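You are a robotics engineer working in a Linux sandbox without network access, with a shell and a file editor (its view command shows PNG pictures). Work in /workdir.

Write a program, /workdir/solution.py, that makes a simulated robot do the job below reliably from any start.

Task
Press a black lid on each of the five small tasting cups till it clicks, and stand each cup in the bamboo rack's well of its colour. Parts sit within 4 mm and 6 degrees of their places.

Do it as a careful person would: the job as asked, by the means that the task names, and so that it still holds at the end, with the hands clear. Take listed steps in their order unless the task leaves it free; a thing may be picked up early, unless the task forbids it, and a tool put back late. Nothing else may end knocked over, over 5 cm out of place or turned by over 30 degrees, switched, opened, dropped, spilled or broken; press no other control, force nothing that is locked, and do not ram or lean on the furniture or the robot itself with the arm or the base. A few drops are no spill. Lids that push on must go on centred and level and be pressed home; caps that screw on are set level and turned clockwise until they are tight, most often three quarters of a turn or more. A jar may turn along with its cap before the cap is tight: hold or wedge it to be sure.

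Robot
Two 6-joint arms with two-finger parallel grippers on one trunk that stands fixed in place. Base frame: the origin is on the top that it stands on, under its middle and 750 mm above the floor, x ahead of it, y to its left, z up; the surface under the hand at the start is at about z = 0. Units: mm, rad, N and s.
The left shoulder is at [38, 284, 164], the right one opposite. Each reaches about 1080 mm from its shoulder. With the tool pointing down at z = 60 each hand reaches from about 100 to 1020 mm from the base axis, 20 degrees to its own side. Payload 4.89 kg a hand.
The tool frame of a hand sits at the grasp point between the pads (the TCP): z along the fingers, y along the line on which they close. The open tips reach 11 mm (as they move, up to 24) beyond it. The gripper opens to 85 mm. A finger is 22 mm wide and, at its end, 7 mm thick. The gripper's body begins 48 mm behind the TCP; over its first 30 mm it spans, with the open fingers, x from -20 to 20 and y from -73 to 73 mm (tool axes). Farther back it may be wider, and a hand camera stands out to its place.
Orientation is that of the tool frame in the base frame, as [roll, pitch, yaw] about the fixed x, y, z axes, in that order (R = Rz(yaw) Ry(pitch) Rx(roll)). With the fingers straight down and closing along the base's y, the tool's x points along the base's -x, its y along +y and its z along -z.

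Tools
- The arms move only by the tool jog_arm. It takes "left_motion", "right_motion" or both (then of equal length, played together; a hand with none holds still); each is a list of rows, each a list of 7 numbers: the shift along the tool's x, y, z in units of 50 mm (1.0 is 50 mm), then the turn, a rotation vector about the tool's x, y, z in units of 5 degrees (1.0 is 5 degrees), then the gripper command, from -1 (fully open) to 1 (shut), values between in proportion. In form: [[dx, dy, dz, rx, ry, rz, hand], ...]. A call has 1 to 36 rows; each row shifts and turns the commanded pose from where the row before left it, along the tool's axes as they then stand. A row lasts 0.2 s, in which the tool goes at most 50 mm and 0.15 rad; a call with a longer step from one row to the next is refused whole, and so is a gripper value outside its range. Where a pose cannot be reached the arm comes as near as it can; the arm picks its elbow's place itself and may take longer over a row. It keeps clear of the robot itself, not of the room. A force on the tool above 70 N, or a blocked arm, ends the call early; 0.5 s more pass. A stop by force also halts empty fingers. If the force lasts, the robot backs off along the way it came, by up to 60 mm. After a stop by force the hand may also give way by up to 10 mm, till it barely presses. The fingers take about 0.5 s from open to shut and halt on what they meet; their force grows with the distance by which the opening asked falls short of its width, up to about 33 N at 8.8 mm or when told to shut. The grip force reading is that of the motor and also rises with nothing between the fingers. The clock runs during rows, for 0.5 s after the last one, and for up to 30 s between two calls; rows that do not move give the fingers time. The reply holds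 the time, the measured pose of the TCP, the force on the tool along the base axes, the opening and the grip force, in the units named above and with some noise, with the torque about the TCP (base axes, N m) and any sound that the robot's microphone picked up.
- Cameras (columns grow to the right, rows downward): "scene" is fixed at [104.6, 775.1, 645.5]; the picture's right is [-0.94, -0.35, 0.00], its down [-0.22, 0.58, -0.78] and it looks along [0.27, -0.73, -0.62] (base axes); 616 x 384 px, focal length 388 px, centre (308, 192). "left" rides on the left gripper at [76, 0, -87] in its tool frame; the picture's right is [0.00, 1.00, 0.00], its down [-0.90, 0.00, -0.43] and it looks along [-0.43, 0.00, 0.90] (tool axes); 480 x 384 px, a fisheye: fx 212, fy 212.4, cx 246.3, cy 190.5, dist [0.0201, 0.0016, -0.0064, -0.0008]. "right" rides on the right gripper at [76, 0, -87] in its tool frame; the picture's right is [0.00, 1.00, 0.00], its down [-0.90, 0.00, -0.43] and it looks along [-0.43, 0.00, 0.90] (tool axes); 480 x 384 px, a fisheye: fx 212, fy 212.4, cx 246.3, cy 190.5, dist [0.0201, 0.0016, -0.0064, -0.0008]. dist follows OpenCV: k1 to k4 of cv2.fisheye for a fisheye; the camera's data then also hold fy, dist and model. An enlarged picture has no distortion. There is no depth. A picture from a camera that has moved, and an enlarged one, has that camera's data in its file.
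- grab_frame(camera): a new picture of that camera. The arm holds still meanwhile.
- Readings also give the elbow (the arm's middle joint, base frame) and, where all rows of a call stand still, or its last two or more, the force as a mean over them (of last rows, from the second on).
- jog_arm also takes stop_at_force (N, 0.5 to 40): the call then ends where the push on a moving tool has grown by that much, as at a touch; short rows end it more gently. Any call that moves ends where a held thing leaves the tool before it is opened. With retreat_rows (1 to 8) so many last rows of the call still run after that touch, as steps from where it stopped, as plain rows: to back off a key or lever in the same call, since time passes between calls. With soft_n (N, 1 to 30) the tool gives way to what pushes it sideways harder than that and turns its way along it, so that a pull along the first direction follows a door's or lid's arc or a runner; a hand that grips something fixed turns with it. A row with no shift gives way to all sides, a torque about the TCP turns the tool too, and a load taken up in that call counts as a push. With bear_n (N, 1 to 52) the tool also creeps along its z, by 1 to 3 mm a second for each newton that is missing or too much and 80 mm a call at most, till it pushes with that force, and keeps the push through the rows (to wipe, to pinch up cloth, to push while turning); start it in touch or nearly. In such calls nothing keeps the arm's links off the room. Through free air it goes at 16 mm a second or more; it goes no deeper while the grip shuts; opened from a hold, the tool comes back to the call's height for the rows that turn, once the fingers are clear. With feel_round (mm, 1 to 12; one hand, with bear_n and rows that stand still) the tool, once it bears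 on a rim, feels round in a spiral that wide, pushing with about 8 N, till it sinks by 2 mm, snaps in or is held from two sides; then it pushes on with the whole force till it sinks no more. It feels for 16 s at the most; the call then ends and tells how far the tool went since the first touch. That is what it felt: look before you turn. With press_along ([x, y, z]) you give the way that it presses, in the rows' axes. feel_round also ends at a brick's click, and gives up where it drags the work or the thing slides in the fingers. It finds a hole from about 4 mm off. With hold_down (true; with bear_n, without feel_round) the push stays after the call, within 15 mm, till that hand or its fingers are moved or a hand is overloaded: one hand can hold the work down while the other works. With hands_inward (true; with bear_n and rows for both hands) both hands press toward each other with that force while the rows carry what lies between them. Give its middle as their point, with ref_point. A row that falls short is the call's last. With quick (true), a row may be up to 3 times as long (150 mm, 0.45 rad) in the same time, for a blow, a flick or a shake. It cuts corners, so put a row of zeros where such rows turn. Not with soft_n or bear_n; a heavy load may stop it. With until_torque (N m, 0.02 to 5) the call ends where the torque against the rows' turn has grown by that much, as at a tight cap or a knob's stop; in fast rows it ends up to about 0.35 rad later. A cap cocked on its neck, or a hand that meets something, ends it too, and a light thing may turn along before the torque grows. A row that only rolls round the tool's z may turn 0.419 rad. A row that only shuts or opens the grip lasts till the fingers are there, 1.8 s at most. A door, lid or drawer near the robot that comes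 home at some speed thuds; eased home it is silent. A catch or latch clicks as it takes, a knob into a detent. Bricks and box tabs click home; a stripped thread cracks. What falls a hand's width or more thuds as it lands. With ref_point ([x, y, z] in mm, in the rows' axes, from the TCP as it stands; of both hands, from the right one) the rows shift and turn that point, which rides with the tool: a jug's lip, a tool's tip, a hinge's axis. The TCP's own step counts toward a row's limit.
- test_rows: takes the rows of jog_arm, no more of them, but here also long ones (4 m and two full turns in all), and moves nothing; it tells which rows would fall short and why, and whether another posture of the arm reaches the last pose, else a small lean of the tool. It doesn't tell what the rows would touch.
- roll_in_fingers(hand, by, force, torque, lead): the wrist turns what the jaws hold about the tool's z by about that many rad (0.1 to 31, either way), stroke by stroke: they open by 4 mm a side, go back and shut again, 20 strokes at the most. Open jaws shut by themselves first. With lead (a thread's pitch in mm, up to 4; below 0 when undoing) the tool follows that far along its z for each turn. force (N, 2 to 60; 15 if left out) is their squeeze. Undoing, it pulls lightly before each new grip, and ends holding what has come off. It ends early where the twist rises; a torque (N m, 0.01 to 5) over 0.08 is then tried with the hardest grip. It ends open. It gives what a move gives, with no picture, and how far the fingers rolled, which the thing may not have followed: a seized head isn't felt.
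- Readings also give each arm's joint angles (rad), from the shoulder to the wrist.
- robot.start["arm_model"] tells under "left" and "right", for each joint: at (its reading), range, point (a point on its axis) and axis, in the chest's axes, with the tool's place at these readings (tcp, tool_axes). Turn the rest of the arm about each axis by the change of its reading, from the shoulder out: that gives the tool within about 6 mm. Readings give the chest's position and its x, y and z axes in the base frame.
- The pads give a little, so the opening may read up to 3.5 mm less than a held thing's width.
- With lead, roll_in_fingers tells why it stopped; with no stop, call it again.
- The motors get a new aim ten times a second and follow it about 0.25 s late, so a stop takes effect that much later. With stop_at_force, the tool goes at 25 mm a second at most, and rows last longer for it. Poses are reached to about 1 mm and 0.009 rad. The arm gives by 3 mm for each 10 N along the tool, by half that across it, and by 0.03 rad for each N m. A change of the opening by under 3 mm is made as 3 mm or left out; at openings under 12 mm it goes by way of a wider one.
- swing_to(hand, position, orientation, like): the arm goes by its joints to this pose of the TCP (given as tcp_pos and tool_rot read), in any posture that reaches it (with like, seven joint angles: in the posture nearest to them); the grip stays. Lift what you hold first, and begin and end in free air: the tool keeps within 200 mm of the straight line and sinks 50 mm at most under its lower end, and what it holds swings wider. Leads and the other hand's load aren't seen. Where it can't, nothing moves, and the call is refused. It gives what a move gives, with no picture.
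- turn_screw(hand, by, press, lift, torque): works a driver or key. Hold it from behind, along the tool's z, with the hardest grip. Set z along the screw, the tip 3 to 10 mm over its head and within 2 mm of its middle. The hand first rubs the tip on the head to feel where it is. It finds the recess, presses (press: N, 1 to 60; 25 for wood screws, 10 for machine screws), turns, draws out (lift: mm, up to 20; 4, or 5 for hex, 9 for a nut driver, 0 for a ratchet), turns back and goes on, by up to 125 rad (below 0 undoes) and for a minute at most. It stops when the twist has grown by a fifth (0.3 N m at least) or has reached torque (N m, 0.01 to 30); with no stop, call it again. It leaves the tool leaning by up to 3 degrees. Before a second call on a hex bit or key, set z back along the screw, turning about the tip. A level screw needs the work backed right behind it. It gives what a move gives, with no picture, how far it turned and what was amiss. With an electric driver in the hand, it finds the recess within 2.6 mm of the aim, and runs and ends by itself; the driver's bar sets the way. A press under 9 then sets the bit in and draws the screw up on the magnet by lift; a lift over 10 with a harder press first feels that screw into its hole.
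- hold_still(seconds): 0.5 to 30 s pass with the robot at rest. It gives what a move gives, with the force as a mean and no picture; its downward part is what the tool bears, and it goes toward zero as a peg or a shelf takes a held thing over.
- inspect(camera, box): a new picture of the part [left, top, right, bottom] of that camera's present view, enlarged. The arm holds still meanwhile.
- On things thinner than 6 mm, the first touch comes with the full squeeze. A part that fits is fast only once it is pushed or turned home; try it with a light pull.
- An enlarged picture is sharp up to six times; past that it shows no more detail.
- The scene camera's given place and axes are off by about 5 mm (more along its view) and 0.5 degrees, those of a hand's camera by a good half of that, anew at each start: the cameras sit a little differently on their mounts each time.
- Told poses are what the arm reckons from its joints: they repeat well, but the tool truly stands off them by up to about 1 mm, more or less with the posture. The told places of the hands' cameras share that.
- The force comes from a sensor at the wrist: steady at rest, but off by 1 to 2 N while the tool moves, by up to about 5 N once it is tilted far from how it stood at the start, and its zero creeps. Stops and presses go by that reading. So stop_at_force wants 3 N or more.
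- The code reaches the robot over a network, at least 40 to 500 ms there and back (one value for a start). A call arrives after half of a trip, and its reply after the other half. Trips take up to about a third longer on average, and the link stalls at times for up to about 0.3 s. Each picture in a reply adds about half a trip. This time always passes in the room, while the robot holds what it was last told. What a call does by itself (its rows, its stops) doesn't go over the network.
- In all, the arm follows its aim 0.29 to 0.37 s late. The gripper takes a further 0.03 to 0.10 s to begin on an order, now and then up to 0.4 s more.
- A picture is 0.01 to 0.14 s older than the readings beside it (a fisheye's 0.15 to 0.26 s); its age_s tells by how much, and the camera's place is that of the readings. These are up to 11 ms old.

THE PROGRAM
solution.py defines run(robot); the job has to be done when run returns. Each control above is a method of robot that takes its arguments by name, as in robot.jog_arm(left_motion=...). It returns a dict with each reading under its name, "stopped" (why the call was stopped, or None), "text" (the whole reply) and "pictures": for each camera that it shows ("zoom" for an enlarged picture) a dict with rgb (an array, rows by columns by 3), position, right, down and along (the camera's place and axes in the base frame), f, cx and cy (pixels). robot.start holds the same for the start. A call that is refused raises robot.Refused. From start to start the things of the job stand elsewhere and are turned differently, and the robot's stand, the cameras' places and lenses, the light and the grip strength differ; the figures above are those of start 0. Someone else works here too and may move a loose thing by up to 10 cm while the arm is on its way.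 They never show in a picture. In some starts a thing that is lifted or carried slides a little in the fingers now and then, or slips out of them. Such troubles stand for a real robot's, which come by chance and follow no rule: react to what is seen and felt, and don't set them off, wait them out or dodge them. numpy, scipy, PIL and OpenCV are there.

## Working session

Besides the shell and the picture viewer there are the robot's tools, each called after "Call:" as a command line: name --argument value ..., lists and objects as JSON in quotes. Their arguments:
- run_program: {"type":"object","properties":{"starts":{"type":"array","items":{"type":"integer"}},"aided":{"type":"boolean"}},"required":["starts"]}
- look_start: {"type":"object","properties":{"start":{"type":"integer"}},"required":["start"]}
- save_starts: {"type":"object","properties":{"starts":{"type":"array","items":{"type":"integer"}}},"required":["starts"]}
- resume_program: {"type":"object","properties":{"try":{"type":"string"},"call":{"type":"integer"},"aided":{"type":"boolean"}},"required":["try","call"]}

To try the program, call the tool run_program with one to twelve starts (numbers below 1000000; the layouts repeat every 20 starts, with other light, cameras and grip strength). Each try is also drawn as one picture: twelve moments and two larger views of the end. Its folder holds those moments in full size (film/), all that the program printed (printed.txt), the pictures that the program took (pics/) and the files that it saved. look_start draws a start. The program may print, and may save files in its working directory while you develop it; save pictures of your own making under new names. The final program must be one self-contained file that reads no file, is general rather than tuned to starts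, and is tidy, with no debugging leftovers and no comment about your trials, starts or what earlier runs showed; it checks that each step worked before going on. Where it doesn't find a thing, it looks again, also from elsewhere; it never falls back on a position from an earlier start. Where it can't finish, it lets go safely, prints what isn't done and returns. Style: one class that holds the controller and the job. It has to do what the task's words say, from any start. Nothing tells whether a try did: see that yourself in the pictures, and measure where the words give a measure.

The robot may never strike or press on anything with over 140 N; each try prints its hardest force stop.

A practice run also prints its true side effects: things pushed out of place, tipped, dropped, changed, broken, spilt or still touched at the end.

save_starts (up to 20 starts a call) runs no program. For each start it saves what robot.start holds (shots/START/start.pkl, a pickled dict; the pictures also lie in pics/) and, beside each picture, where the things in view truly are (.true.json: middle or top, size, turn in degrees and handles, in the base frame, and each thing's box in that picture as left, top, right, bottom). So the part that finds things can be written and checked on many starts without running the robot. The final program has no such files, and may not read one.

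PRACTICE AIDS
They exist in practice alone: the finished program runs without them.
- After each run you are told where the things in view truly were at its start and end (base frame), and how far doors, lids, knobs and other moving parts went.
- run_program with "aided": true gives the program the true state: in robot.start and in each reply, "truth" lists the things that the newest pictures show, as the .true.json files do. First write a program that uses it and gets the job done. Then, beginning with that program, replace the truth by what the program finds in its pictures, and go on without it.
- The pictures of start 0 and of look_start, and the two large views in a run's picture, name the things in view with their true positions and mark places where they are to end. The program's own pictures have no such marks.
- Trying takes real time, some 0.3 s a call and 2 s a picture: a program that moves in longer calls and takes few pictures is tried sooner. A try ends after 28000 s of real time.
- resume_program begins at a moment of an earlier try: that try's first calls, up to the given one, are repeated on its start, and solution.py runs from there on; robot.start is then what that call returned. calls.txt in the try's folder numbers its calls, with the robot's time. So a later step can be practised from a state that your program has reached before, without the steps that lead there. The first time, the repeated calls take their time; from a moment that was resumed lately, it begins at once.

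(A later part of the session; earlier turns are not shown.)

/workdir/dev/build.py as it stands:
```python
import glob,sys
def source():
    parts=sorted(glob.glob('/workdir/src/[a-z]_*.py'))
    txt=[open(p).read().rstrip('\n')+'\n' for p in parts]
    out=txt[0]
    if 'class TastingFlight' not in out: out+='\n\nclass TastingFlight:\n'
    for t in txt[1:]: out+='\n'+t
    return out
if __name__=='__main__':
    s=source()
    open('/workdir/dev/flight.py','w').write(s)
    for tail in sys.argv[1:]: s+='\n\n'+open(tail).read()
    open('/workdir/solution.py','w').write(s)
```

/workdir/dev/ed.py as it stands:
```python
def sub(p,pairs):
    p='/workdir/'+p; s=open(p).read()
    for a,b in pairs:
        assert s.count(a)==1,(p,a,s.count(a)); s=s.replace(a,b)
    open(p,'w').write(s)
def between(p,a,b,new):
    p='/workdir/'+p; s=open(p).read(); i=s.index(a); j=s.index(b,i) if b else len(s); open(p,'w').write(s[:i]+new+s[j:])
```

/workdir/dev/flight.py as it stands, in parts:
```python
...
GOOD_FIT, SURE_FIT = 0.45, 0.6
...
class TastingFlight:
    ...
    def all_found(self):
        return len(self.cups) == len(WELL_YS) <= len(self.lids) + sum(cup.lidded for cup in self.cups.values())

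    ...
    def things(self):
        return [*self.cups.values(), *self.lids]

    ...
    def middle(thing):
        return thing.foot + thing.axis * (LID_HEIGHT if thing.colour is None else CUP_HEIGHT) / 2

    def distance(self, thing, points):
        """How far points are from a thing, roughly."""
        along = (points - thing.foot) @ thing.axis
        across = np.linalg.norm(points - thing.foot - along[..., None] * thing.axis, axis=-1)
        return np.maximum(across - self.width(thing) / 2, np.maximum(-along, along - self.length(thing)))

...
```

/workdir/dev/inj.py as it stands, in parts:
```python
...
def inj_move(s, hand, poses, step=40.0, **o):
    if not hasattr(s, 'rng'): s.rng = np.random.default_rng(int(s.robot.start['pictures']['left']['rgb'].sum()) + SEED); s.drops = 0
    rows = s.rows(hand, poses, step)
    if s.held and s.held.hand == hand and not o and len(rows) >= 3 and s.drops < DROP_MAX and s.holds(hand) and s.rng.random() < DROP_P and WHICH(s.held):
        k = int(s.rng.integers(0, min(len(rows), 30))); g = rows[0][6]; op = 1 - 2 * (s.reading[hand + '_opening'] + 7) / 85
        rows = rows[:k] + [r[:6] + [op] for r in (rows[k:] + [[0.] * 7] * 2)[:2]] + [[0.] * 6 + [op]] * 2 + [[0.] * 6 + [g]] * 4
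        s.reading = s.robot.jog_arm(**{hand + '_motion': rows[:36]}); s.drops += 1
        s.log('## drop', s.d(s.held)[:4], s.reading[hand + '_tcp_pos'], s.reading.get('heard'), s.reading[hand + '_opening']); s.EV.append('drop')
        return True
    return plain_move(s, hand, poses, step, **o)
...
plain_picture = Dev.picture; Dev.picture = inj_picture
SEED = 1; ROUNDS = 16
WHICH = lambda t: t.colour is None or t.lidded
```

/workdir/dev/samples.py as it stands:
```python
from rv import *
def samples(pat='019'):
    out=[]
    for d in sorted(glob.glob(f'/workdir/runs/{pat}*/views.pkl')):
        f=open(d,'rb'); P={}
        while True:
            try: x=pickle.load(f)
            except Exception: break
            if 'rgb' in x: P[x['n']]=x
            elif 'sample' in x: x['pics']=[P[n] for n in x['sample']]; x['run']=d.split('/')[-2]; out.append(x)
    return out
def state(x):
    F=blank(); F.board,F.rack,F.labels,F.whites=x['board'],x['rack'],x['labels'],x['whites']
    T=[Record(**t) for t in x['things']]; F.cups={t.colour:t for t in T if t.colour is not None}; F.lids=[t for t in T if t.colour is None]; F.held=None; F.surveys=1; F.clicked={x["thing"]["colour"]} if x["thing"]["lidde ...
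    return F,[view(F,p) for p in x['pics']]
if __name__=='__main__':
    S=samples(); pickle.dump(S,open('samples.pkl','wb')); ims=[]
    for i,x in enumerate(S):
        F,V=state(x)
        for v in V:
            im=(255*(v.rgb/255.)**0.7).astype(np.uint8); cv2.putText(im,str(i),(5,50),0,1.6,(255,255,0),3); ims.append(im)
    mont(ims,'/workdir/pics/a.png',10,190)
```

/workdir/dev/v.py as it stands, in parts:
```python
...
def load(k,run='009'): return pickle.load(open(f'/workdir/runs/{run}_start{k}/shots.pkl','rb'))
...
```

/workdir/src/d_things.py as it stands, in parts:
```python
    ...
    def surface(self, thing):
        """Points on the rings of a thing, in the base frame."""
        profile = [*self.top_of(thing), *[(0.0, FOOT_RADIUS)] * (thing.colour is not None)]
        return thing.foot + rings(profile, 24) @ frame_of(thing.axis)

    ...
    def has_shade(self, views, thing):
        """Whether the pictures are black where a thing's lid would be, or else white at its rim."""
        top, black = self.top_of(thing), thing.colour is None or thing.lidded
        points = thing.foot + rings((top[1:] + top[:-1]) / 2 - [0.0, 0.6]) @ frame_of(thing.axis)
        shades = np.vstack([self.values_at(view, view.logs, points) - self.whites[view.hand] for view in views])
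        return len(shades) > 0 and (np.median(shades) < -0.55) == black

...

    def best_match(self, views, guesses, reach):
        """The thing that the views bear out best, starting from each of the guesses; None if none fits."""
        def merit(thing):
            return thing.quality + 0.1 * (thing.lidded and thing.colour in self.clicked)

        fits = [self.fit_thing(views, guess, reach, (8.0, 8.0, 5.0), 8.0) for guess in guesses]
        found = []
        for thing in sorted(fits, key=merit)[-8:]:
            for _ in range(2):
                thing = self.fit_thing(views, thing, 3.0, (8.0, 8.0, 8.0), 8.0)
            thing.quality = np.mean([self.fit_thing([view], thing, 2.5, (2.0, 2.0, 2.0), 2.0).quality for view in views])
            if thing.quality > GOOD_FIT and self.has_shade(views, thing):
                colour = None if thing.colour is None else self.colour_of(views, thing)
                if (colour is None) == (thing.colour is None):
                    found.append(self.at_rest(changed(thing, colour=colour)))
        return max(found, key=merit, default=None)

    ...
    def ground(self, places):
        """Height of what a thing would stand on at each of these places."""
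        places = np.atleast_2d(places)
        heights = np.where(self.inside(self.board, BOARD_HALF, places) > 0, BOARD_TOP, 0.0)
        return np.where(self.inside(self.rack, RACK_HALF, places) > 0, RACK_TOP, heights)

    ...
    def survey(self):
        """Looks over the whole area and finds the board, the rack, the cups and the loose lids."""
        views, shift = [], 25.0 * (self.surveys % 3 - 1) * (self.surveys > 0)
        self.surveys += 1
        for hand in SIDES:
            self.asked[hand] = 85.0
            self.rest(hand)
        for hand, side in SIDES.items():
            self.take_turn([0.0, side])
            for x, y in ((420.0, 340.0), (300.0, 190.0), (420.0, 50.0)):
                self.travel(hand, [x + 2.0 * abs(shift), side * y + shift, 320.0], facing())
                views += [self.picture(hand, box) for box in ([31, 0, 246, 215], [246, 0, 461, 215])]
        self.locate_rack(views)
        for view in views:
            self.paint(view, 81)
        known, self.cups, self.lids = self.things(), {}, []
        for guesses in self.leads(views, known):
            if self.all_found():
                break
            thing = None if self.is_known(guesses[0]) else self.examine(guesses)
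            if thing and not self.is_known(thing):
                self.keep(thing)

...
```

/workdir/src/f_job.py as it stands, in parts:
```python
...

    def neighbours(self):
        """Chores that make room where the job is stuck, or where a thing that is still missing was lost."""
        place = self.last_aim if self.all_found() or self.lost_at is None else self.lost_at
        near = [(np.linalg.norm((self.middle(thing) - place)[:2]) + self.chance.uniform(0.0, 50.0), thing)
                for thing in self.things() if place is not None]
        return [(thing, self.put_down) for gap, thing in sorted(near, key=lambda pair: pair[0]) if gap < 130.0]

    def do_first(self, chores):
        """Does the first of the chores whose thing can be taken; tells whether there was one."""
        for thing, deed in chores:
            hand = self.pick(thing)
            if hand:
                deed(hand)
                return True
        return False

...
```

View /workdir/pics/a.png

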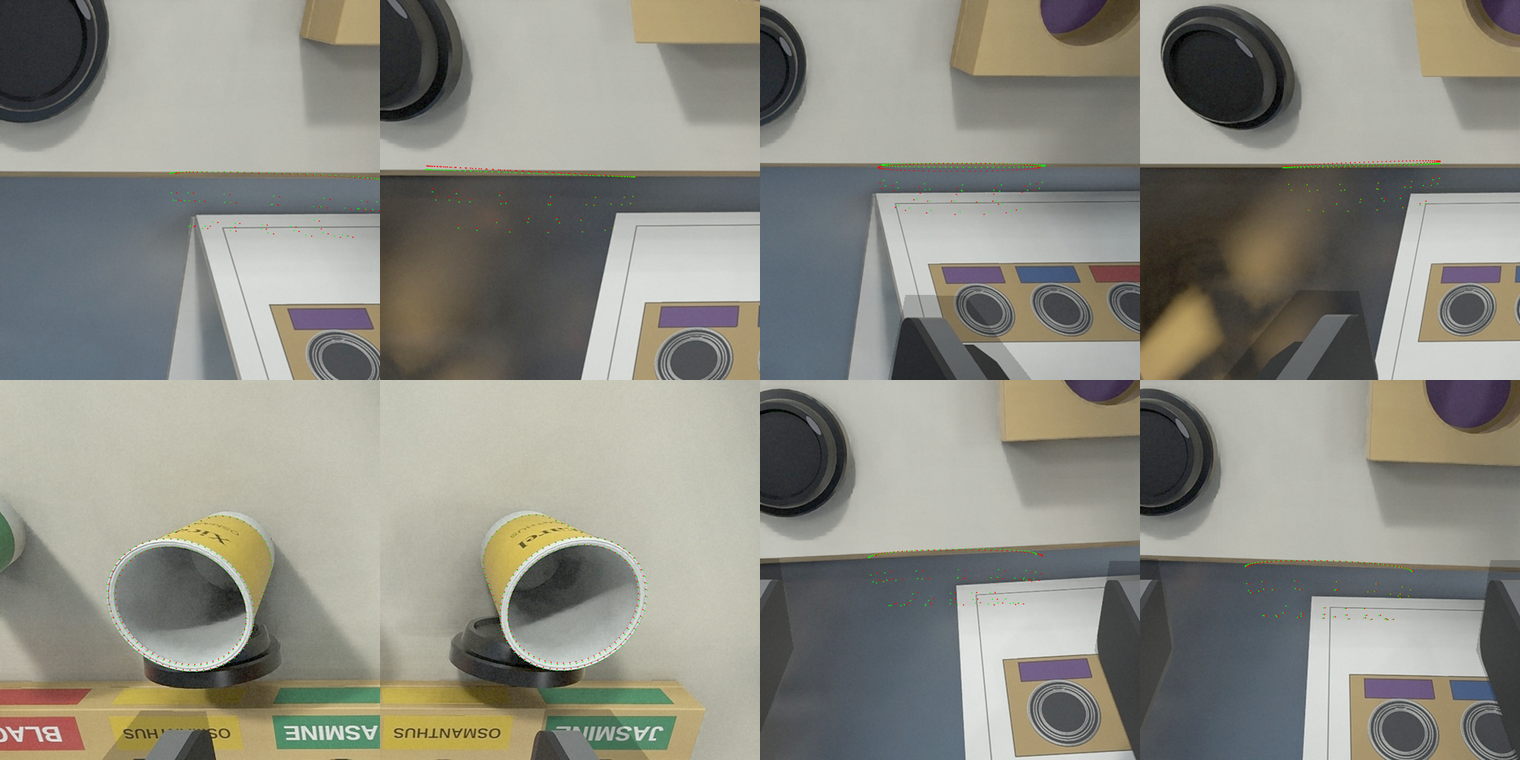

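```bash
cd /workdir; cat dev/t20.py; grep -h "## odd" runs/0*/log.txt | grep -o "sma \[[^]]*\] t[0-9]*" | sort | uniq -c | awk '{$1="";printf "%s;", $0}'; ls dev
```

```text
from samples import *
import time,os
flight.LEAST=float(sys.argv[1]); flight.NTOP=int(sys.argv[2]); flight.AREA_HIGH[0]=700; flight.REACH=float(os.environ.get("R",8))
S=pickle.load(open('samples.pkl','rb')); ims=[]
for i,x in enumerate(S):
    if len(sys.argv)>3 and i not in eval(sys.argv[3]): continue
    F,V=state(x); th=Record(**x['thing']); g=x['guess']; t0=time.time()
    G=F.guess_black(g*[1,1,0]+[0,0,18]) if th.colour is None else [changed(th,foot=g-32*UP,axis=UP)]
    t=F.identify(V,G); c=np.array(x['truth']['centre']); dt=time.time()-t0
    ga=F.guess_askew(V,G[0])
    print(i,x['truth']['name'][:3],int(th.lidded),x['truth']['tilt'],'|',ga and ((F.middle(ga[0])-c).round(),round(np.degrees(np.arccos(ga[0].axis[2])))),t and (desc(t)[:2],'%.2f'%t.quality,(F.middle(t)-c).round(1),round(np.degrees(np.arccos(t.axis[2]))),t.resting),'%.1fs'%dt)
    if len(sys.argv)>4:
        if not t and ga: t=max([F.fit_thing(V,q,12,(8,8,5),8) for q in ga],key=lambda t:t.quality); print('   best',desc(t),(F.middle(t)-c).round(1))
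        for v in V: ims.append(outline(F,v,t,(0,255,0)) if t else v.rgb)
if ims: mont(ims,'/workdir/pics/a.png',4,450)
 sma [ 333 -198 20] t180; sma [280 52 20] t180; sma [379 286 20] t180; sma [382 76 40] t98; sma [432 21 68] t77;base.py
best21.pkl
build.py
col.py
collect.py
drops.py
ed.py
fk.py
flight.py
flip.py
geo.py
inj.py
mont.py
off.py
rv.py
samples.pkl
samples.py
shape.py
sol_v017.py
sum.py
t1.py
t10.py
t11.py
t12.py
t13.py
t14.py
t15.py
t16.py
t17.py
t18.py
t19.py
t2.py
t20.py
t21.py
t22.py
t3.py
t4.py
t5.py
t6.py
t7.py
t8.py
t9.py
tail.py
tail_inj.py
v.py
```

```bash
cd /workdir/dev; cat samples.py; python3 - <<'EOF'
import pickle
S=pickle.load(open('samples.pkl','rb'))
print([(x['truth']['name'][:3],x['truth']['tilt'],[round(c) for c in x['truth']['centre']]) for x in S if x['thing']['colour'] is None])
EOF
```

```text
from rv import *
def samples(pat='019'):
    out=[]
    for d in sorted(glob.glob(f'/workdir/runs/{pat}*/views.pkl')):
        f=open(d,'rb'); P={}
        while True:
            try: x=pickle.load(f)
            except Exception: break
            if 'rgb' in x: P[x['n']]=x
            elif 'sample' in x: x['pics']=[P[n] for n in x['sample']]; x['run']=d.split('/')[-2]; out.append(x)
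    return out
def state(x):
    F=blank(); F.board,F.rack,F.labels,F.whites=x['board'],x['rack'],x['labels'],x['whites']
    T=[Record(**t) for t in x['things']]; F.cups={t.colour:t for t in T if t.colour is not None}; F.lids=[t for t in T if t.colour is None]; F.held=None; F.surveys=1; F.clicked={x["thing"]["colour"]} if x["thing"]["lidded"] else set(); F.chance=np.random.default_rng(0)
    return F,[view(F,p) for p in x['pics']]
if __name__=='__main__':
    S=samples(); pickle.dump(S,open('samples.pkl','wb')); ims=[]
    for i,x in enumerate(S):
        F,V=state(x)
        for v in V:
            im=(255*(v.rgb/255.)**0.7).astype(np.uint8); cv2.putText(im,str(i),(5,50),0,1.6,(255,255,0),3); ims.append(im)
    mont(ims,'/workdir/pics/a.png',10,190)
[('sma', 180, [385, 9, 20]), ('sma', 180, [628, -280, 8]), ('sma', 142, [400, 234, 31]), ('sma', 174, [199, -114, 10]), ('sma', 180, [355, 108, 20]), ('sma', 114, [384, 71, 38]), ('sma', 0, [328, 297, 20]), ('sma', 180, [345, 7, 20]), ('sma', 180, [319, 48, 20]), ('sma', 111, [368, -189, 39]), ('sma', 174, [199, -179, 10])]
```

```bash
cd /workdir/dev; cat > e1.py <<'EOF'
from ed import *
sub('src/d_things.py',[('''    def best_match(self, views, guesses, reach):
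''','''    def is_borne(self, thing):
        """Whether a thing touches the ground or another thing, rather than floating in the air."""
        points = self.surface(thing)
        gaps = [points[:, 2] - self.ground(points), *(self.distance(other, points) for other in self.things())]
        return np.min(gaps) < 8.0

    def best_match(self, views, guesses, reach):
'''),
('''            if thing.quality > GOOD_FIT and self.has_shade(views, thing):
                colour''','''            if thing.quality > GOOD_FIT and self.has_shade(views, thing) and self.is_borne(thing):
                colour'''),
('''        known, self.cups, self.lids = self.things(), {}, []
''','''        known, self.cups, self.lids = [thing for thing in self.things() if thing.resting], {}, []
''')])
between('src/f_job.py','    def neighbours(self):','    def do_first(','''    def neighbours(self):
        """Chores that make room where the job is stuck, or where a thing was lost."""
        places = [place for place in (self.last_aim, self.lost_at) if place is not None]
        near = [(np.linalg.norm((self.middle(thing) - place)[:2]) + self.chance.uniform(0.0, 50.0), thing)
                for thing, place in product(self.things(), places)]
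        return [(thing, self.put_down) for gap, thing in sorted(near, key=lambda pair: pair[0]) if gap < 130.0]

''')
EOF
python3 e1.py; cat ed.py; grep -n "def neighbours" -A12 ../src/f_job.py; grep -n "lost_at\|last_aim" ../src/*.py
```

```text
def sub(p,pairs):
    p='/workdir/'+p; s=open(p).read()
    for a,b in pairs:
        assert s.count(a)==1,(p,a,s.count(a)); s=s.replace(a,b)
    open(p,'w').write(s)
def between(p,a,b,new):
    p='/workdir/'+p; s=open(p).read(); i=s.index(a); j=s.index(b,i) if b else len(s); open(p,'w').write(s[:i]+new+s[j:])
269:    def neighbours(self):
270-        """Chores that make room where the job is stuck, or where a thing was lost."""
271-        places = [place for place in (self.last_aim, self.lost_at) if place is not None]
272-        near = [(np.linalg.norm((self.middle(thing) - place)[:2]) + self.chance.uniform(0.0, 50.0), thing)
273-                for thing, place in product(self.things(), places)]
274-        return [(thing, self.put_down) for gap, thing in sorted(near, key=lambda pair: pair[0]) if gap < 130.0]
275-
276-    def do_first(self, chores):
277-        """Does the first of the chores whose thing can be taken; tells whether there was one."""
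278-        for thing, deed in chores:
279-            hand = self.pick(thing)
280-            if hand:
281-                deed(hand)
../src/a_head.py:157:        self.held = self.lost_at = self.last_aim = None
../src/e_motion.py:156:        self.last_aim = options[0].position if options else self.last_aim
../src/f_job.py:271:        places = [place for place in (self.last_aim, self.lost_at) if place is not None]
../src/f_job.py:316:            self.lost_at = self.pose(hand)[0]
../src/f_job.py:318:                self.move(hand, [(np.array([*self.lost_at[:2], max(self.lost_at[2], self.safe_height())]), facing())])
```

```bash
cd /workdir/dev; cat > e1.py <<'EOF'
from ed import *
between('src/f_job.py','    def neighbours(self):','    def do_first(','''    def neighbours(self):
        """Chores that make room where the job is stuck, or where a thing that is still missing was lost."""
        place = self.last_aim if self.all_found() or self.lost_at is None else self.lost_at
        near = [(np.linalg.norm((self.middle(thing) - place)[:2]) + self.chance.uniform(0.0, 50.0), thing)
                for thing in self.things() if place is not None]
        return [(thing, self.put_down) for gap, thing in sorted(near, key=lambda pair: pair[0]) if gap < 130.0]

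''')
EOF
python3 e1.py; cd ..; python3 dev/build.py dev/tail_inj.py; cd dev; cat off.py | head -30; python3 t20.py 0 0 2>&1 | cut -c1-150 | awk -F'|' '{print $1, substr($2,index($2,") ")+2)}' | cut -c1-90
```

```text
import sys; sys.path.insert(0,'/workdir/dev')
import build; open('/workdir/dev/flight.py','w').write(build.source())
import flight; from flight import *
from v import load, mont
def blank():
    F=TastingFlight.__new__(TastingFlight); F.mounts={h:np.zeros(6) for h in SIDES}; return F
def toview(F,p):
    h=p['hand']; t=p['tool']
    v=F.make_view(h,p,(np.array(t[h+'_tcp_pos']),Rotation.from_euler('xyz',t[h+'_tool_rot'])),t[h+'_opening']); v.rgb=p['rgb']; v.src=p; return v
def truth(S):
    T={}
    for p in S:
        for t in (p.get('truth') or p.get('read',{}).get('truth',[])): T[(t['name'],tuple(t['centre']))]=t
    return list(T.values())
def draw(v,pts,col=(0,255,0),im=None,up=2):
    im=cv2.resize((v.rgb*np.where(v.free[...,None]>0,1,.6)).astype(np.uint8),None,fx=up,fy=up,interpolation=cv2.INTER_CUBIC) if im is None else im
    for u in project(v,pts): cv2.circle(im,tuple(int(x) for x in np.clip((u+.5)*up*16-8,-1e5,1e5)),16,col,-1,cv2.LINE_AA,4)
    return im
np.set_printoptions(suppress=True,linewidth=170)
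def setup(k,run='010',verbose=False):
    S=load(k,run); F=blank(); F.whites={}; T=truth(S)
    V=[toview(F,p) for p in S if p['name']=='survey']
    F.board,qb=F.find_board(V); F.balance(V); F.rack,qr=F.find_rack(V)
    r=[t for t in T if 'rack' in t['name']][0]['centre']
    if verbose: print(k,'board',(F.board-[r[0]-70,r[1],0]).round(1),round(qb,2),'rack',(F.rack-[r[0],r[1],0]).round(1),round(qr,2))
    CV=[]
    for h in SIDES:
        C=[toview(F,p) for p in S if p['name']=='calib' and p['hand']==h]; CV+=C
        F.rack,F.mounts[h],q=F.fit_mount(C)
    for v in V+CV: F.mount(v,F.mounts[v.hand])
0 sma 0 180  ('li', '0.77', array([ 0.7, -0.1,  0.5]), 180, True) 0.6s
1 sma 0 180  ('li', '0.81', array([-0.1,  1. ,  0.5]), 180, True) 0.6s
2 sma 0 142  ('li', '0.84', array([ 0.5, -0.1, -0.1]), 141, False) 3.1s
3 gre 0 87  ('G ', '0.76', array([-0.2,  0.6, -0.2]), 91, False) 4.6s
4 red 1 80  ('R+', '0.65', array([-0.9, -0.7, -0.2]), 80, True) 4.4s
5 yel 0 52  ('Y ', '0.78', array([ 0.2,  1.4, -1. ]), 50, False) 4.6s
6 pur 1 0  ('P+', '0.63', array([-0.3, -0.1,  0. ]), 0, True) 0.2s
7 pur 1 30  ('P+', '0.65', array([ 0.2, -0.4,  0.3]), 30, False) 4.4s
8 sma 0 174  ('li', '0.64', array([-1. ,  1. , -1.5]), 180, True) 0.7s
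9 sma 0 180  ('li', '0.98', array([-0.4, -0.1,  0.5]), 180, True) 0.6s
10 yel 1 0  ('Y+', '0.58', array([-0.5,  0.4, -0.4]), 1, False) 3.0s
11 red 1 75  ('R+', '0.48', array([-3.1, -0.4,  1.9]), 72, False) 4.8s
12 gre 0 83  ('G ', '0.64', array([-1.3,  0.8,  1.3]), 83, True) 4.4s
13 pur 0 83  ('P ', '0.67', array([-1.5,  0.7,  0.3]), 83, True) 4.2s
14 sma 0 114  None 3.4s
15 sma 0 0  ('li', '0.81', array([-0.4, -1.1, -0.5]), 0, True) 0.6s
16 sma 0 180  ('li', '0.83', array([ 0.3, -0.7,  0.5]), 180, True) 0.5s
17 blu 1 0  ('B+', '0.71', array([-0.1,  0.5, -0.3]), 1, False) 4.3s
18 yel 0 84  ('Y ', '0.73', array([-3.5, -0.6,  0.3]), 83, True) 3.6s
19 red 0 56  ('R ', '0.74', array([-0.2, -1. , -0.4]), 54, False) 4.1s
20 gre 1 80  ('G+', '0.88', array([-1.5, -0.6, -0.2]), 80, True) 4.0s
21 sma 0 180  ('li', '0.95', array([-0. , -0.6,  0.5]), 180, True) 0.5s
22 sma 0 111  None 3.1s
23 sma 0 174  ('li', '0.72', array([ 1.3,  0.7, -1.5]), 180, True) 0.6s
24 gre 0 47  ('G ', '0.66', array([0.7, 0.8, 0.7]), 50, False) 4.2s
25 red 0 84  ('R ', '0.69', array([0. , 0.4, 0.3]), 83, True) 4.3s
26 blu 0 83  ('B ', '0.69', array([ 1. , -0.8, -1.7]), 89, False) 4.6s
27 yel 1 140  ('Y+', '0.66', array([-0.3, -0.8, -0.2]), 143, False) 4.2s
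28 pur 1 140  ('P+', '0.77', array([ 1.4,  0. , -1.5]), 142, False) 4.3s
```

Call:
run_program --starts '[6]' --aided true

```text
start 6: the program ran to its end; ended at 883 s after 556 calls; force stops 0; side effects: none; picture: runs/025_start6/film.png
truly, at the start (base frame, mm): green tasting cup middle [227.0, -179.0, 44.0], turned -105.0 degrees; yellow tasting cup middle [233.0, 40.0, 44.0], turned -177.0 degrees; red tasting cup middle [280.0, 236.0, 44.0], turned -158.0 degrees; blue tasting cup middle [329.0, -140.0, 44.0], turned 88.0 degrees; purple tasting cup middle [230.0, -43.0, 44.0], turned -119.0 degrees; small sip lid middle [408.0, 244.0, 20.0], turned -90.0 degrees; small sip lid middle [492.0, 250.0, 20.0], turned 111.0 degrees; small sip lid middle [349.0, -273.0, 20.0], turned 46.0 degrees; small sip lid middle [502.0, -317.0, 20.0], turned -146.0 degrees; small sip lid middle [249.0, 121.0, 20.0], turned 177.0 degrees; cup lid middle [832.0, -346.0, 153.0], turned 24.0 degrees; sip flap middle [809.0, 309.0, 162.0], turned to 0.0 degrees (shut 0.0, open 184.0); sip flap middle [843.0, -371.0, 162.0], turned to 0.0 degrees (shut 0.0, open 184.0); sip flap middle [833.0, 175.0, 162.0], turned to 0.0 degrees (shut 0.0, open 184.0); cup lid middle [834.0, 203.0, 153.0], turned -3.0 degrees; cup lid middle [814.0, 337.0, 153.0], turned -10.0 degrees
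truly, at the end (base frame, mm): green tasting cup middle [468.0, 126.0, 50.0], turned -150.0 degrees; yellow tasting cup middle [467.0, 50.0, 50.0], turned -117.0 degrees; red tasting cup middle [467.0, -26.0, 50.0], turned -158.0 degrees; blue tasting cup middle [467.0, -102.0, 50.0], turned 148.0 degrees; purple tasting cup middle [467.0, -178.0, 50.0], turned -59.0 degrees; small sip lid middle [467.0, -26.0, 84.0], turned -90.0 degrees; small sip lid middle [468.0, 126.0, 84.0], turned 50.0 degrees; small sip lid middle [467.0, -178.0, 84.0], turned 106.0 degrees; small sip lid middle [467.0, -102.0, 84.0], turned -56.0 degrees; small sip lid middle [467.0, 50.0, 84.0], turned -124.0 degrees; sip flap middle [809.0, 309.0, 162.0], turned to 0.0 degrees (shut 0.0, open 184.0); cup lid middle [814.0, 337.0, 153.0], turned -10.0 degrees; cup lid middle [832.0, -346.0, 153.0], turned 24.0 degrees; sip flap middle [843.0, -371.0, 162.0], turned to 0.0 degrees (shut 0.0, open 184.0); water jug middle [565.0, -660.0, 95.0], turned -90.0 degrees; paper cup middle [290.0, -570.0, 75.0], turned -105.0 degrees
truly, parts that move: sip flap turns from 0 (shut) to 184 (open) degrees: 0 at the start, 0 to 0 on the way, 0 at the end; sip flap turns from 0 (shut) to 184 (open) degrees: 0 at the start, 0 to 0 on the way, 0 at the end; sip flap turns from 0 (shut) to 184 (open) degrees: 0 at the start, 0 to 0 on the way, 0 at the end; sip flap turns from 0 (shut) to 184 (open) degrees: 0 at the start, 0 to 0 on the way, 0 at the end; sip flap turns from 0 (shut) to 184 (open) degrees: 0 at the start, 0 to 0 on the way, 0 at the end
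Looking again: a thing slipped as it was lifted
All five cups are lidded and in their wells.
```

```bash
cd /workdir; python3 dev/sum.py 025
```

```text
025_start6 S@0 <196 shift left> put_ put_ put_ LY s16 LP s15 LR s15 
   449 DROP lid z 51.2 put_ S@456 LB s9 LG s19 WR WB WG WY WP S@813
```

```bash
cd /workdir; awk '$1>178 && $1<222' runs/025_start6/log.txt | cut -c1-220; awk '$1>240 && $1<340' runs/025_start6/log.txt | grep -v "look\|mv" | cut -c1-160
```

```text
 185.2    examine p45 B [ 329.9 -140.2   12. ] ax[0. 0.] q0.84 err[ 0.9 -0.2  0. ] t0 [30 32 32 31 78 84 83 84] 
 185.2 ## found 5 5 0 []
 185.2 pick G [ 228.2 -179.5   12. ] ax[0. 0.] q0.88 
 185.2    choose right (array([ 228.2, -179.5,   81.1]), array([-0., -0.]), 'room 45.7')
 190.1    look p46 G [ 227.3 -179.1   12.5] ax[ 0.5 -0. ] q0.85 err[ 0.6 -0.2  0.5] t0 [85] 
 192.3    look p47 G [ 226.7 -179.1   12.7] ax[ 0.7 -0.1] q0.83 err[ 0.1 -0.2  0.7] t0 [83] 
 195.2      mv r pick [227.1, -179.7, 81.8] F [0.0, 0.2, 0.8] op 66.1 ask 66.0 0.2  
 196.9      mv r shift [227.2, -179.6, 81.3] F [-0.5, 0.5, 0.9] op 48.4 ask 47.5 2.4 stopped in row 3 (right hand): the held thing left the tool; 
 200.5 put_down right G [ 0.2  0.  68.7] ax[  -1.   -0. -100.] q0.83
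 200.5    look_in_hand p48 G [ 227.6 -179.4   37.4] ax[-0.2  0. ] q0.79 err[ 0.5 -0.4  0.4] t0 [79] G [-1.   0.4 68.2] ax[   1.   -0. -100.] q0.79
 200.5    choose right (array([336.4, -29.1,  80.3]), array([-0.,  0.]), 'room 22.7')
 204.1    look_in_hand p49 G [337.4 -28.6 105.5] ax[-0.4 -0. ] q0.81 err[ 1.1 -0.6  0.5] t0 [81] G [-1.3  0.2 68.2] ax[   1.   -0. -100.] q0.81
 204.1 lower right [336.9 -28.7  12. ] 16.0 6.0 0.0 G [-1.3  0.2 68.2] ax[   1.   -0. -100.] q0.81
 206.8    look_in_hand p50 G [337.  -28.8  21.4] ax[ 0.  -0.2] q0.75 err[1.  0.1 0.4] t1 [75] G [-1.5  0.1 68.1] ax[   2.   -0. -100.] q0.75
 209.4      mv r shift [336.8, -28.9, 80.2] F [-0.6, 0.5, 1.0] op 48.1 ask 47.5 2.5 stopped in row 8 (right hand): the force on the tool changed 
 209.4    look_in_hand p51 G [337.6 -28.7  12.2] ax[-0.4 -0.1] q0.70 err[ 1.4 -0.7  0.2] t0 [70] G [-1.9  0.1 68. ] ax[   2.    0. -100.] q0.70
 218.3    examine p53 G [337.1 -28.7  12. ] ax[0. 0.] q0.82 err[ 1.1 -0.7  0. ] t0 [64 65 82 80 83] 
 218.3 pick Y [232.1  39.5  12. ] ax[0. 0.] q0.80 
 241.1 lower left [346.9  81.3  12. ] 16.0 6.0 0.0 Y [-1.6 -0.1 68.9] ax[   2.   -2. -100.] q0.64
 256.6    examine p61 Y [346.5  82.   12. ] ax[0. 0.] q0.80 err[-0.5  0.   0. ] t0 [75 74 80 75 86] 
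 256.6 pick P [231.3 -42.9  12. ] ax[0. 0.] q0.83 
 261.2    choose right (array([231.3, -42.9,  81.1]), array([-0., -0.]), 'room 56.3')
 275.9 put_down right P [-0.1  0.  69.6] ax[  -0.   -0. -100.] q0.81
 275.9    choose right (array([ 256.3, -218.4,   81.3]), array([-0.,  0.]), 'room 31.5')
 279.6 lower right [ 256.9 -218.7   12. ] 16.0 6.0 0.0 P [-1.1 -0.3 69.2] ax[   1.    1. -100.] q0.76
 296.7    examine p69 P [ 257.3 -218.2   12. ] ax[0. 0.] q0.89 err[ 1.3 -0.2  0. ] t0 [70 73 89 86 91] 
 296.7 pick lid [248.4 120.5  12. ] ax[0. 0.] q0.86 
 300.1    choose left (array([248.4, 120.5,  33.4]), array([-0., -0.]), 'room 17.3')
 313.4 put_lid_on left Y [346.5  82.   12. ] ax[0. 0.] q0.80 lid [ 0.2  0.  21.7] ax[  -0.    0. -100.] q0.84
 313.4    choose left (array([346.6,  82. ,  93.7]), array([-0., -0.]), 'room 38.0')
 316.7 lower left [346.3  81.2  71.6] 75.633223644909 2.2 lid [-0.2 -0.6 22. ] ax[   1.   -1. -100.] q0.77
 326.5 press left Y+ [346.3  81.2  11.6] ax[-0.1 -0. ] q0.82 
 326.5    choose left (array([346.3,  81.2, 108.9]), array([-0., -0.]), 'room 51.9')
```

```bash
cd /workdir; sed -i "s/^WHICH = .*/WHICH = lambda t: t.colour is None and sys._getframe(2).f_code.co_name == 'lower'/; s/^DROP_P, DROP_MAX = .*/DROP_P, DROP_MAX = 0.7, 3/; s/^SEED = 1/SEED = 2/; s/len(rows) >= 3/len(rows) >= 2/" dev/inj.py; cat dev/tail.py dev/inj.py > dev/tail_inj.py; python3 dev/build.py dev/tail_inj.py; tail -3 solution.py
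```

```text
plain_picture = Dev.picture; Dev.picture = inj_picture
SEED = 2; ROUNDS = 16
WHICH = lambda t: t.colour is None and sys._getframe(2).f_code.co_name == 'lower'
```

Call:
run_program --starts '[3,6,9,12]' --aided true

```text
start 3: the program ran to its end; ended at 1323 s after 879 calls; force stops 0; side effects: none; picture: runs/026_start3/film.png
truly, at the start (base frame, mm): green tasting cup middle [346.0, 44.0, 44.0], turned 46.0 degrees; yellow tasting cup middle [246.0, 121.0, 44.0], turned -24.0 degrees; red tasting cup middle [333.0, 204.0, 44.0], turned 0.0 degrees; blue tasting cup middle [353.0, -98.0, 44.0], turned -4.0 degrees; purple tasting cup middle [242.0, 221.0, 44.0], turned -165.0 degrees; small sip lid middle [408.0, 294.0, 20.0], turned -90.0 degrees; small sip lid middle [525.0, 299.0, 20.0], turned 108.0 degrees; small sip lid middle [234.0, -75.0, 20.0], turned 86.0 degrees; small sip lid middle [531.0, -298.0, 20.0], turned -151.0 degrees; small sip lid middle [268.0, 317.0, 20.0], turned 85.0 degrees; sip flap middle [783.0, 407.0, 162.0], turned to 0.0 degrees (shut 0.0, open 184.0); cup lid middle [797.0, 431.0, 153.0], turned -30.0 degrees; tasting flight leaflet middle [670.0, -14.0, 133.0], turned -92.0 degrees; paper cup middle [797.0, 431.0, 75.0], turned -30.0 degrees; bamboo tasting rack middle [458.0, 24.0, 25.0], turned -90.0 degrees; cup lid middle [847.0, -33.0, 153.0], turned 1.0 degrees
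truly, at the end (base frame, mm): green tasting cup middle [467.0, 176.0, 50.0], turned 61.0 degrees; yellow tasting cup middle [468.0, 100.0, 50.0], turned 21.0 degrees; red tasting cup middle [467.0, 24.0, 50.0], turned 43.0 degrees; blue tasting cup middle [467.0, -51.0, 50.0], turned -79.0 degrees; purple tasting cup middle [468.0, -128.0, 50.0], turned -75.0 degrees; small sip lid middle [467.0, 24.0, 84.0], turned -164.0 degrees; small sip lid middle [468.0, -128.0, 84.0], turned 152.0 degrees; small sip lid middle [467.0, 176.0, 84.0], turned 131.0 degrees; small sip lid middle [468.0, 100.0, 84.0], turned -60.0 degrees; small sip lid middle [467.0, -51.0, 84.0], turned 50.0 degrees; sip flap middle [783.0, 407.0, 162.0], turned to 0.0 degrees (shut 0.0, open 184.0); cup lid middle [797.0, 431.0, 153.0], turned -30.0 degrees; water jug middle [565.0, -610.0, 95.0], turned -90.0 degrees; sip flap middle [824.0, -330.0, 162.0], turned to 0.0 degrees (shut 0.0, open 184.0); cup lid middle [818.0, -303.0, 153.0], turned 13.0 degrees; paper cup middle [290.0, -520.0, 75.0], turned -105.0 degrees
truly, parts that move: sip flap turns from 0 (shut) to 184 (open) degrees: 0 at the start, 0 to 0 on the way, 0 at the end; sip flap turns from 0 (shut) to 184 (open) degrees: 0 at the start, 0 to 0 on the way, 0 at the end; sip flap turns from 0 (shut) to 184 (open) degrees: 0 at the start, 0 to 0 on the way, 0 at the end; sip flap turns from 0 (shut) to 184 (open) degrees: 0 at the start, 0 to 0 on the way, 0 at the end; sip flap turns from 0 (shut) to 184 (open) degrees: 0 at the start, 0 to 0 on the way, 0 at the end; sip flap turns from 0 (shut) to 184 (open) degrees: 0 at the start, 0 to 0 on the way, 0 at the end; sip flap turns from 0 (shut) to 184 (open) degrees: 0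 at the start, 0 to 0 on the way, 0 at the end
Looking again: the arm was stopped over the place
Looking again: the arm was stopped over the place
Looking again: the arm was stopped over the place
Looking again: a thing is not where it was
All five cups are lidded and in their wells.

start 6: the program ran to its end; ended at 1216 s after 753 calls; force stops 0; side effects: none; picture: runs/026_start6/film.png
truly, at the start (base frame, mm): green tasting cup middle [227.0, -179.0, 44.0], turned -105.0 degrees; yellow tasting cup middle [233.0, 40.0, 44.0], turned -177.0 degrees; red tasting cup middle [280.0, 236.0, 44.0], turned -158.0 degrees; blue tasting cup middle [329.0, -140.0, 44.0], turned 88.0 degrees; purple tasting cup middle [230.0, -43.0, 44.0], turned -119.0 degrees; small sip lid middle [408.0, 244.0, 20.0], turned -90.0 degrees; small sip lid middle [492.0, 250.0, 20.0], turned 111.0 degrees; small sip lid middle [349.0, -273.0, 20.0], turned 46.0 degrees; small sip lid middle [502.0, -317.0, 20.0], turned -146.0 degrees; small sip lid middle [249.0, 121.0, 20.0], turned 177.0 degrees; cup lid middle [832.0, -346.0, 153.0], turned 24.0 degrees; sip flap middle [809.0, 309.0, 162.0], turned to 0.0 degrees (shut 0.0, open 184.0); sip flap middle [843.0, -371.0, 162.0], turned to 0.0 degrees (shut 0.0, open 184.0); sip flap middle [833.0, 175.0, 162.0], turned to 0.0 degrees (shut 0.0, open 184.0); cup lid middle [834.0, 203.0, 153.0], turned -3.0 degrees; cup lid middle [814.0, 337.0, 153.0], turned -10.0 degrees
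truly, at the end (base frame, mm): green tasting cup middle [467.0, 127.0, 50.0], turned -89.0 degrees; yellow tasting cup middle [467.0, 50.0, 50.0], turned -117.0 degrees; red tasting cup middle [467.0, -27.0, 50.0], turned -143.0 degrees; blue tasting cup middle [467.0, -102.0, 50.0], turned 6.0 degrees; purple tasting cup middle [468.0, -177.0, 50.0], turned -163.0 degrees; small sip lid middle [467.0, -27.0, 84.0], turned -76.0 degrees; small sip lid middle [467.0, 127.0, 84.0], turned 112.0 degrees; small sip lid middle [468.0, -177.0, 84.0], turned 17.0 degrees; small sip lid middle [467.0, -102.0, 84.0], turned 118.0 degrees; small sip lid middle [467.0, 50.0, 84.0], turned -82.0 degrees; sip flap middle [809.0, 309.0, 162.0], turned to 0.0 degrees (shut 0.0, open 184.0); cup lid middle [814.0, 337.0, 153.0], turned -10.0 degrees; cup lid middle [832.0, -346.0, 153.0], turned 24.0 degrees; sip flap middle [843.0, -371.0, 162.0], turned to 0.0 degrees (shut 0.0, open 184.0); water jug middle [565.0, -660.0, 95.0], turned -90.0 degrees; paper cup middle [290.0, -570.0, 75.0], turned -105.0 degrees
truly, parts that move: sip flap turns from 0 (shut) to 184 (open) degrees: 0 at the start, 0 to 0 on the way, 0 at the end; sip flap turns from 0 (shut) to 184 (open) degrees: 0 at the start, 0 to 0 on the way, 0 at the end; sip flap turns from 0 (shut) to 184 (open) degrees: 0 at the start, 0 to 0 on the way, 0 at the end; sip flap turns from 0 (shut) to 184 (open) degrees: 0 at the start, 0 to 0 on the way, 0 at the end; sip flap turns from 0 (shut) to 184 (open) degrees: 0 at the start, 0 to 0 on the way, 0 at the end
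Looking again: the arm was stopped over the place
Looking again: the arm was stopped over the place
Looking again: the arm was stopped over the place
All five cups are lidded and in their wells.

start 9: the program ran to its end; ended at 1169 s after 695 calls; force stops 0; side effects: none; picture: runs/026_start9/film.png
truly, at the start (base frame, mm): green tasting cup middle [283.0, -8.0, 44.0], turned 53.0 degrees; yellow tasting cup middle [268.0, -132.0, 44.0], turned -156.0 degrees; red tasting cup middle [226.0, 283.0, 44.0], turned -1.0 degrees; blue tasting cup middle [265.0, -287.0, 44.0], turned -9.0 degrees; purple tasting cup middle [275.0, 67.0, 44.0], turned -1.0 degrees; small sip lid middle [408.0, 244.0, 20.0], turned -90.0 degrees; small sip lid middle [478.0, 302.0, 20.0], turned 138.0 degrees; small sip lid middle [345.0, -278.0, 20.0], turned 22.0 degrees; small sip lid middle [413.0, -362.0, 20.0], turned -171.0 degrees; small sip lid middle [310.0, 351.0, 20.0], turned 111.0 degrees; cup lid middle [788.0, -339.0, 153.0], turned 16.0 degrees; cup lid middle [790.0, 385.0, 153.0], turned 21.0 degrees; sip flap middle [796.0, -366.0, 162.0], turned to 0.0 degrees (shut 0.0, open 184.0); sip flap middle [800.0, 359.0, 162.0], turned to 0.0 degrees (shut 0.0, open 184.0); sip flap middle [846.0, -181.0, 162.0], turned to 0.0 degrees (shut 0.0, open 184.0); cup lid middle [845.0, -153.0, 153.0], turned 2.0 degrees
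truly, at the end (base frame, mm): green tasting cup middle [467.0, 126.0, 50.0], turned 9.0 degrees; yellow tasting cup middle [468.0, 51.0, 50.0], turned 84.0 degrees; red tasting cup middle [468.0, -26.0, 50.0], turned 104.0 degrees; blue tasting cup middle [467.0, -101.0, 50.0], turned -41.0 degrees; purple tasting cup middle [468.0, -179.0, 50.0], turned -17.0 degrees; small sip lid middle [468.0, -26.0, 84.0], turned -31.0 degrees; small sip lid middle [467.0, 126.0, 84.0], turned 154.0 degrees; small sip lid middle [467.0, -101.0, 84.0], turned 69.0 degrees; small sip lid middle [468.0, 51.0, 84.0], turned 69.0 degrees; small sip lid middle [468.0, -179.0, 84.0], turned 155.0 degrees; cup lid middle [790.0, 385.0, 153.0], turned 21.0 degrees; sip flap middle [796.0, -366.0, 162.0], turned to 0.0 degrees (shut 0.0, open 184.0); cup lid middle [788.0, -339.0, 153.0], turned 16.0 degrees; sip flap middle [800.0, 359.0, 162.0], turned to 0.0 degrees (shut 0.0, open 184.0); water jug middle [565.0, -660.0, 95.0], turned -90.0 degrees; paper cup middle [790.0, 385.0, 75.0], turned 21.0 degrees
truly, parts that move: sip flap turns from 0 (shut) to 184 (open) degrees: 0 at the start, 0 to 0 on the way, 0 at the end; sip flap turns from 0 (shut) to 184 (open) degrees: 0 at the start, 0 to 0 on the way, 0 at the end; sip flap turns from 0 (shut) to 184 (open) degrees: 0 at the start, 0 to 0 on the way, 0 at the end; sip flap turns from 0 (shut) to 184 (open) degrees: 0 at the start, 0 to 0 on the way, 0 at the end; sip flap turns from 0 (shut) to 184 (open) degrees: 0 at the start, 0 to 0 on the way, 0 at the end; sip flap turns from 0 (shut) to 184 (open) degrees: 0 at the start, 0 to 0 on the way, 0 at the end
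Looking again: the arm was stopped over the place
Looking again: the arm was stopped over the place
All five cups are lidded and in their wells.

start 12: the program ran to its end; ended at 1595 s after 880 calls; force stops 0; side effects: none; picture: runs/026_start12/film.png
truly, at the start (base frame, mm): green tasting cup middle [235.0, -104.0, 44.0], turned -169.0 degrees; yellow tasting cup middle [287.0, -191.0, 44.0], turned 57.0 degrees; red tasting cup middle [279.0, 350.0, 44.0], turned 120.0 degrees; blue tasting cup middle [228.0, 33.0, 44.0], turned 56.0 degrees; purple tasting cup middle [279.0, 161.0, 44.0], turned 42.0 degrees; small sip lid middle [407.0, 285.0, 20.0], turned 17.0 degrees; small sip lid middle [508.0, 238.0, 20.0], turned 52.0 degrees; small sip lid middle [333.0, -338.0, 20.0], turned 149.0 degrees; small sip lid middle [501.0, -310.0, 20.0], turned 60.0 degrees; small sip lid middle [314.0, 81.0, 20.0], turned -179.0 degrees; tasting flight leaflet middle [674.0, -58.0, 133.0], turned -92.0 degrees; cup lid middle [803.0, 226.0, 153.0], turned 6.0 degrees; bamboo tasting rack middle [458.0, -26.0, 25.0], turned -90.0 degrees; cup lid middle [846.0, 367.0, 153.0], turned 7.0 degrees; sip flap middle [849.0, 340.0, 162.0], turned to 0.0 degrees (shut 0.0, open 184.0); cup lid middle [840.0, -147.0, 153.0], turned -1.0 degrees
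truly, at the end (base frame, mm): green tasting cup middle [468.0, 127.0, 50.0], turned -155.0 degrees; yellow tasting cup middle [467.0, 50.0, 50.0], turned 28.0 degrees; red tasting cup middle [467.0, -26.0, 50.0], turned -164.0 degrees; blue tasting cup middle [467.0, -102.0, 50.0], turned 109.0 degrees; purple tasting cup middle [467.0, -178.0, 50.0], turned 73.0 degrees; small sip lid middle [468.0, 127.0, 84.0], turned -45.0 degrees; small sip lid middle [467.0, -102.0, 84.0], turned 143.0 degrees; small sip lid middle [467.0, 50.0, 84.0], turned 164.0 degrees; small sip lid middle [467.0, -26.0, 84.0], turned 150.0 degrees; small sip lid middle [467.0, -178.0, 84.0], turned -78.0 degrees; water jug middle [565.0, -660.0, 95.0], turned -90.0 degrees; cup lid middle [846.0, 367.0, 153.0], turned 7.0 degrees; sip flap middle [856.0, -373.0, 162.0], turned to 0.0 degrees (shut 0.0, open 184.0); sip flap middle [849.0, 340.0, 162.0], turned to 0.0 degrees (shut 0.0, open 184.0); cup lid middle [803.0, 226.0, 153.0], turned 6.0 degrees; cup lid middle [854.0, -345.0, 153.0], turned 3.0 degrees
truly, parts that move: sip flap turns from 0 (shut) to 184 (open) degrees: 0 at the start, 0 to 0 on the way, 0 at the end; sip flap turns from 0 (shut) to 184 (open) degrees: 0 at the start, 0 to 0 on the way, 0 at the end; sip flap turns from 0 (shut) to 184 (open) degrees: 0 at the start, 0 to 0 on the way, 0 at the end; sip flap turns from 0 (shut) to 184 (open) degrees: 0 at the start, 0 to 0 on the way, 0 at the end; sip flap turns from 0 (shut) to 184 (open) degrees: 0 at the start, 0 to 0 on the way, 0 at the end
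Looking again: the arm was stopped over the place
Looking again: the arm was stopped over the place
Looking again: the arm was stopped over the place
All five cups are lidded and in their wells.
```

```bash
cd /workdir; python3 dev/sum.py 026 | grep -v "stopped over" | tr -s ' '
```

```text
026_start12 S@0 put_ put_ put_ LP 
 436 DROP lid z 120.2 
 put_ S@444 {sma [330 156 20] t180} put_ turn LB 
 663 DROP lid z 119.7 
 put_ S@670 {sma [426 149 46] t180} put_ turn LG 
 876 DROP lid z 139.5 
 put_ S@883 {sma [ 386 -110 20] t180} put_ turn LG s20 LP s16 LB s14 LY s17 LR s23 WY WP WG WR WB S@1508
026_start3 S@0 LP 
 165 DROP lid z 123.5 
 put_ S@171 {sma [293 232 20] t180} put_ turn 
 348 DROP lid z 40.1 
 put_ S@355 LB 
 473 DROP lid z 139.6 
 put_ S@479 {sma [401 -63 34] t132} 
 691 !! look a thing is not where it was pic 178 ['lid [ 558. -179.9 32.9] 
 S@695 {sma [401 -63 34] t132} put_ put_ turn LB s15 LR s23 LG s16 LP s15 LY s15 WG WY WR WB WP S@1259
026_start6 S@0 <202 shift left> put_ put_ put_ LY 
 328 DROP lid z 120.6 
 put_ S@335 {sma [400 79 33] t133} put_ 
 470 DROP lid z 48.1 
 put_ S@478 {sma [264 133 20] t180} put_ turn 
 644 DROP lid z 114.0 
 put_ S@651 LY s19 LP s15 LR s15 LB s10 LG s18 WR WB WG WY WP S@1148
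026_start9 S@0 put_ <225 shift left> put_ LB 
 273 DROP lid z 120.8 
 put_ S@281 {sma [ 404 -185 35] t125} put_ 
 472 DROP lid z 46.9 
 put_ 
 483 DROP lid z 81.1 
 S@491 {sma [360 -74 20] t180} put_ turn LB s16 LR s21 LY s16 LP s20 LG s20 WG WY WP WR WB S@1097
```

```bash
cd /workdir; sed -i "s/^WHICH = .*/WHICH = lambda t: t.lidded and sys._getframe(2).f_code.co_name in ('lower', 'travel')/; s/^DROP_P, DROP_MAX = .*/DROP_P, DROP_MAX = 0.3, 3/; s/^SEED = 2/SEED = 3/" dev/inj.py; cat dev/tail.py dev/inj.py > dev/tail_inj.py; python3 dev/build.py dev/tail_inj.py; tail -2 solution.py
```

```text
SEED = 3; ROUNDS = 16
WHICH = lambda t: t.lidded and sys._getframe(2).f_code.co_name in ('lower', 'travel')
```

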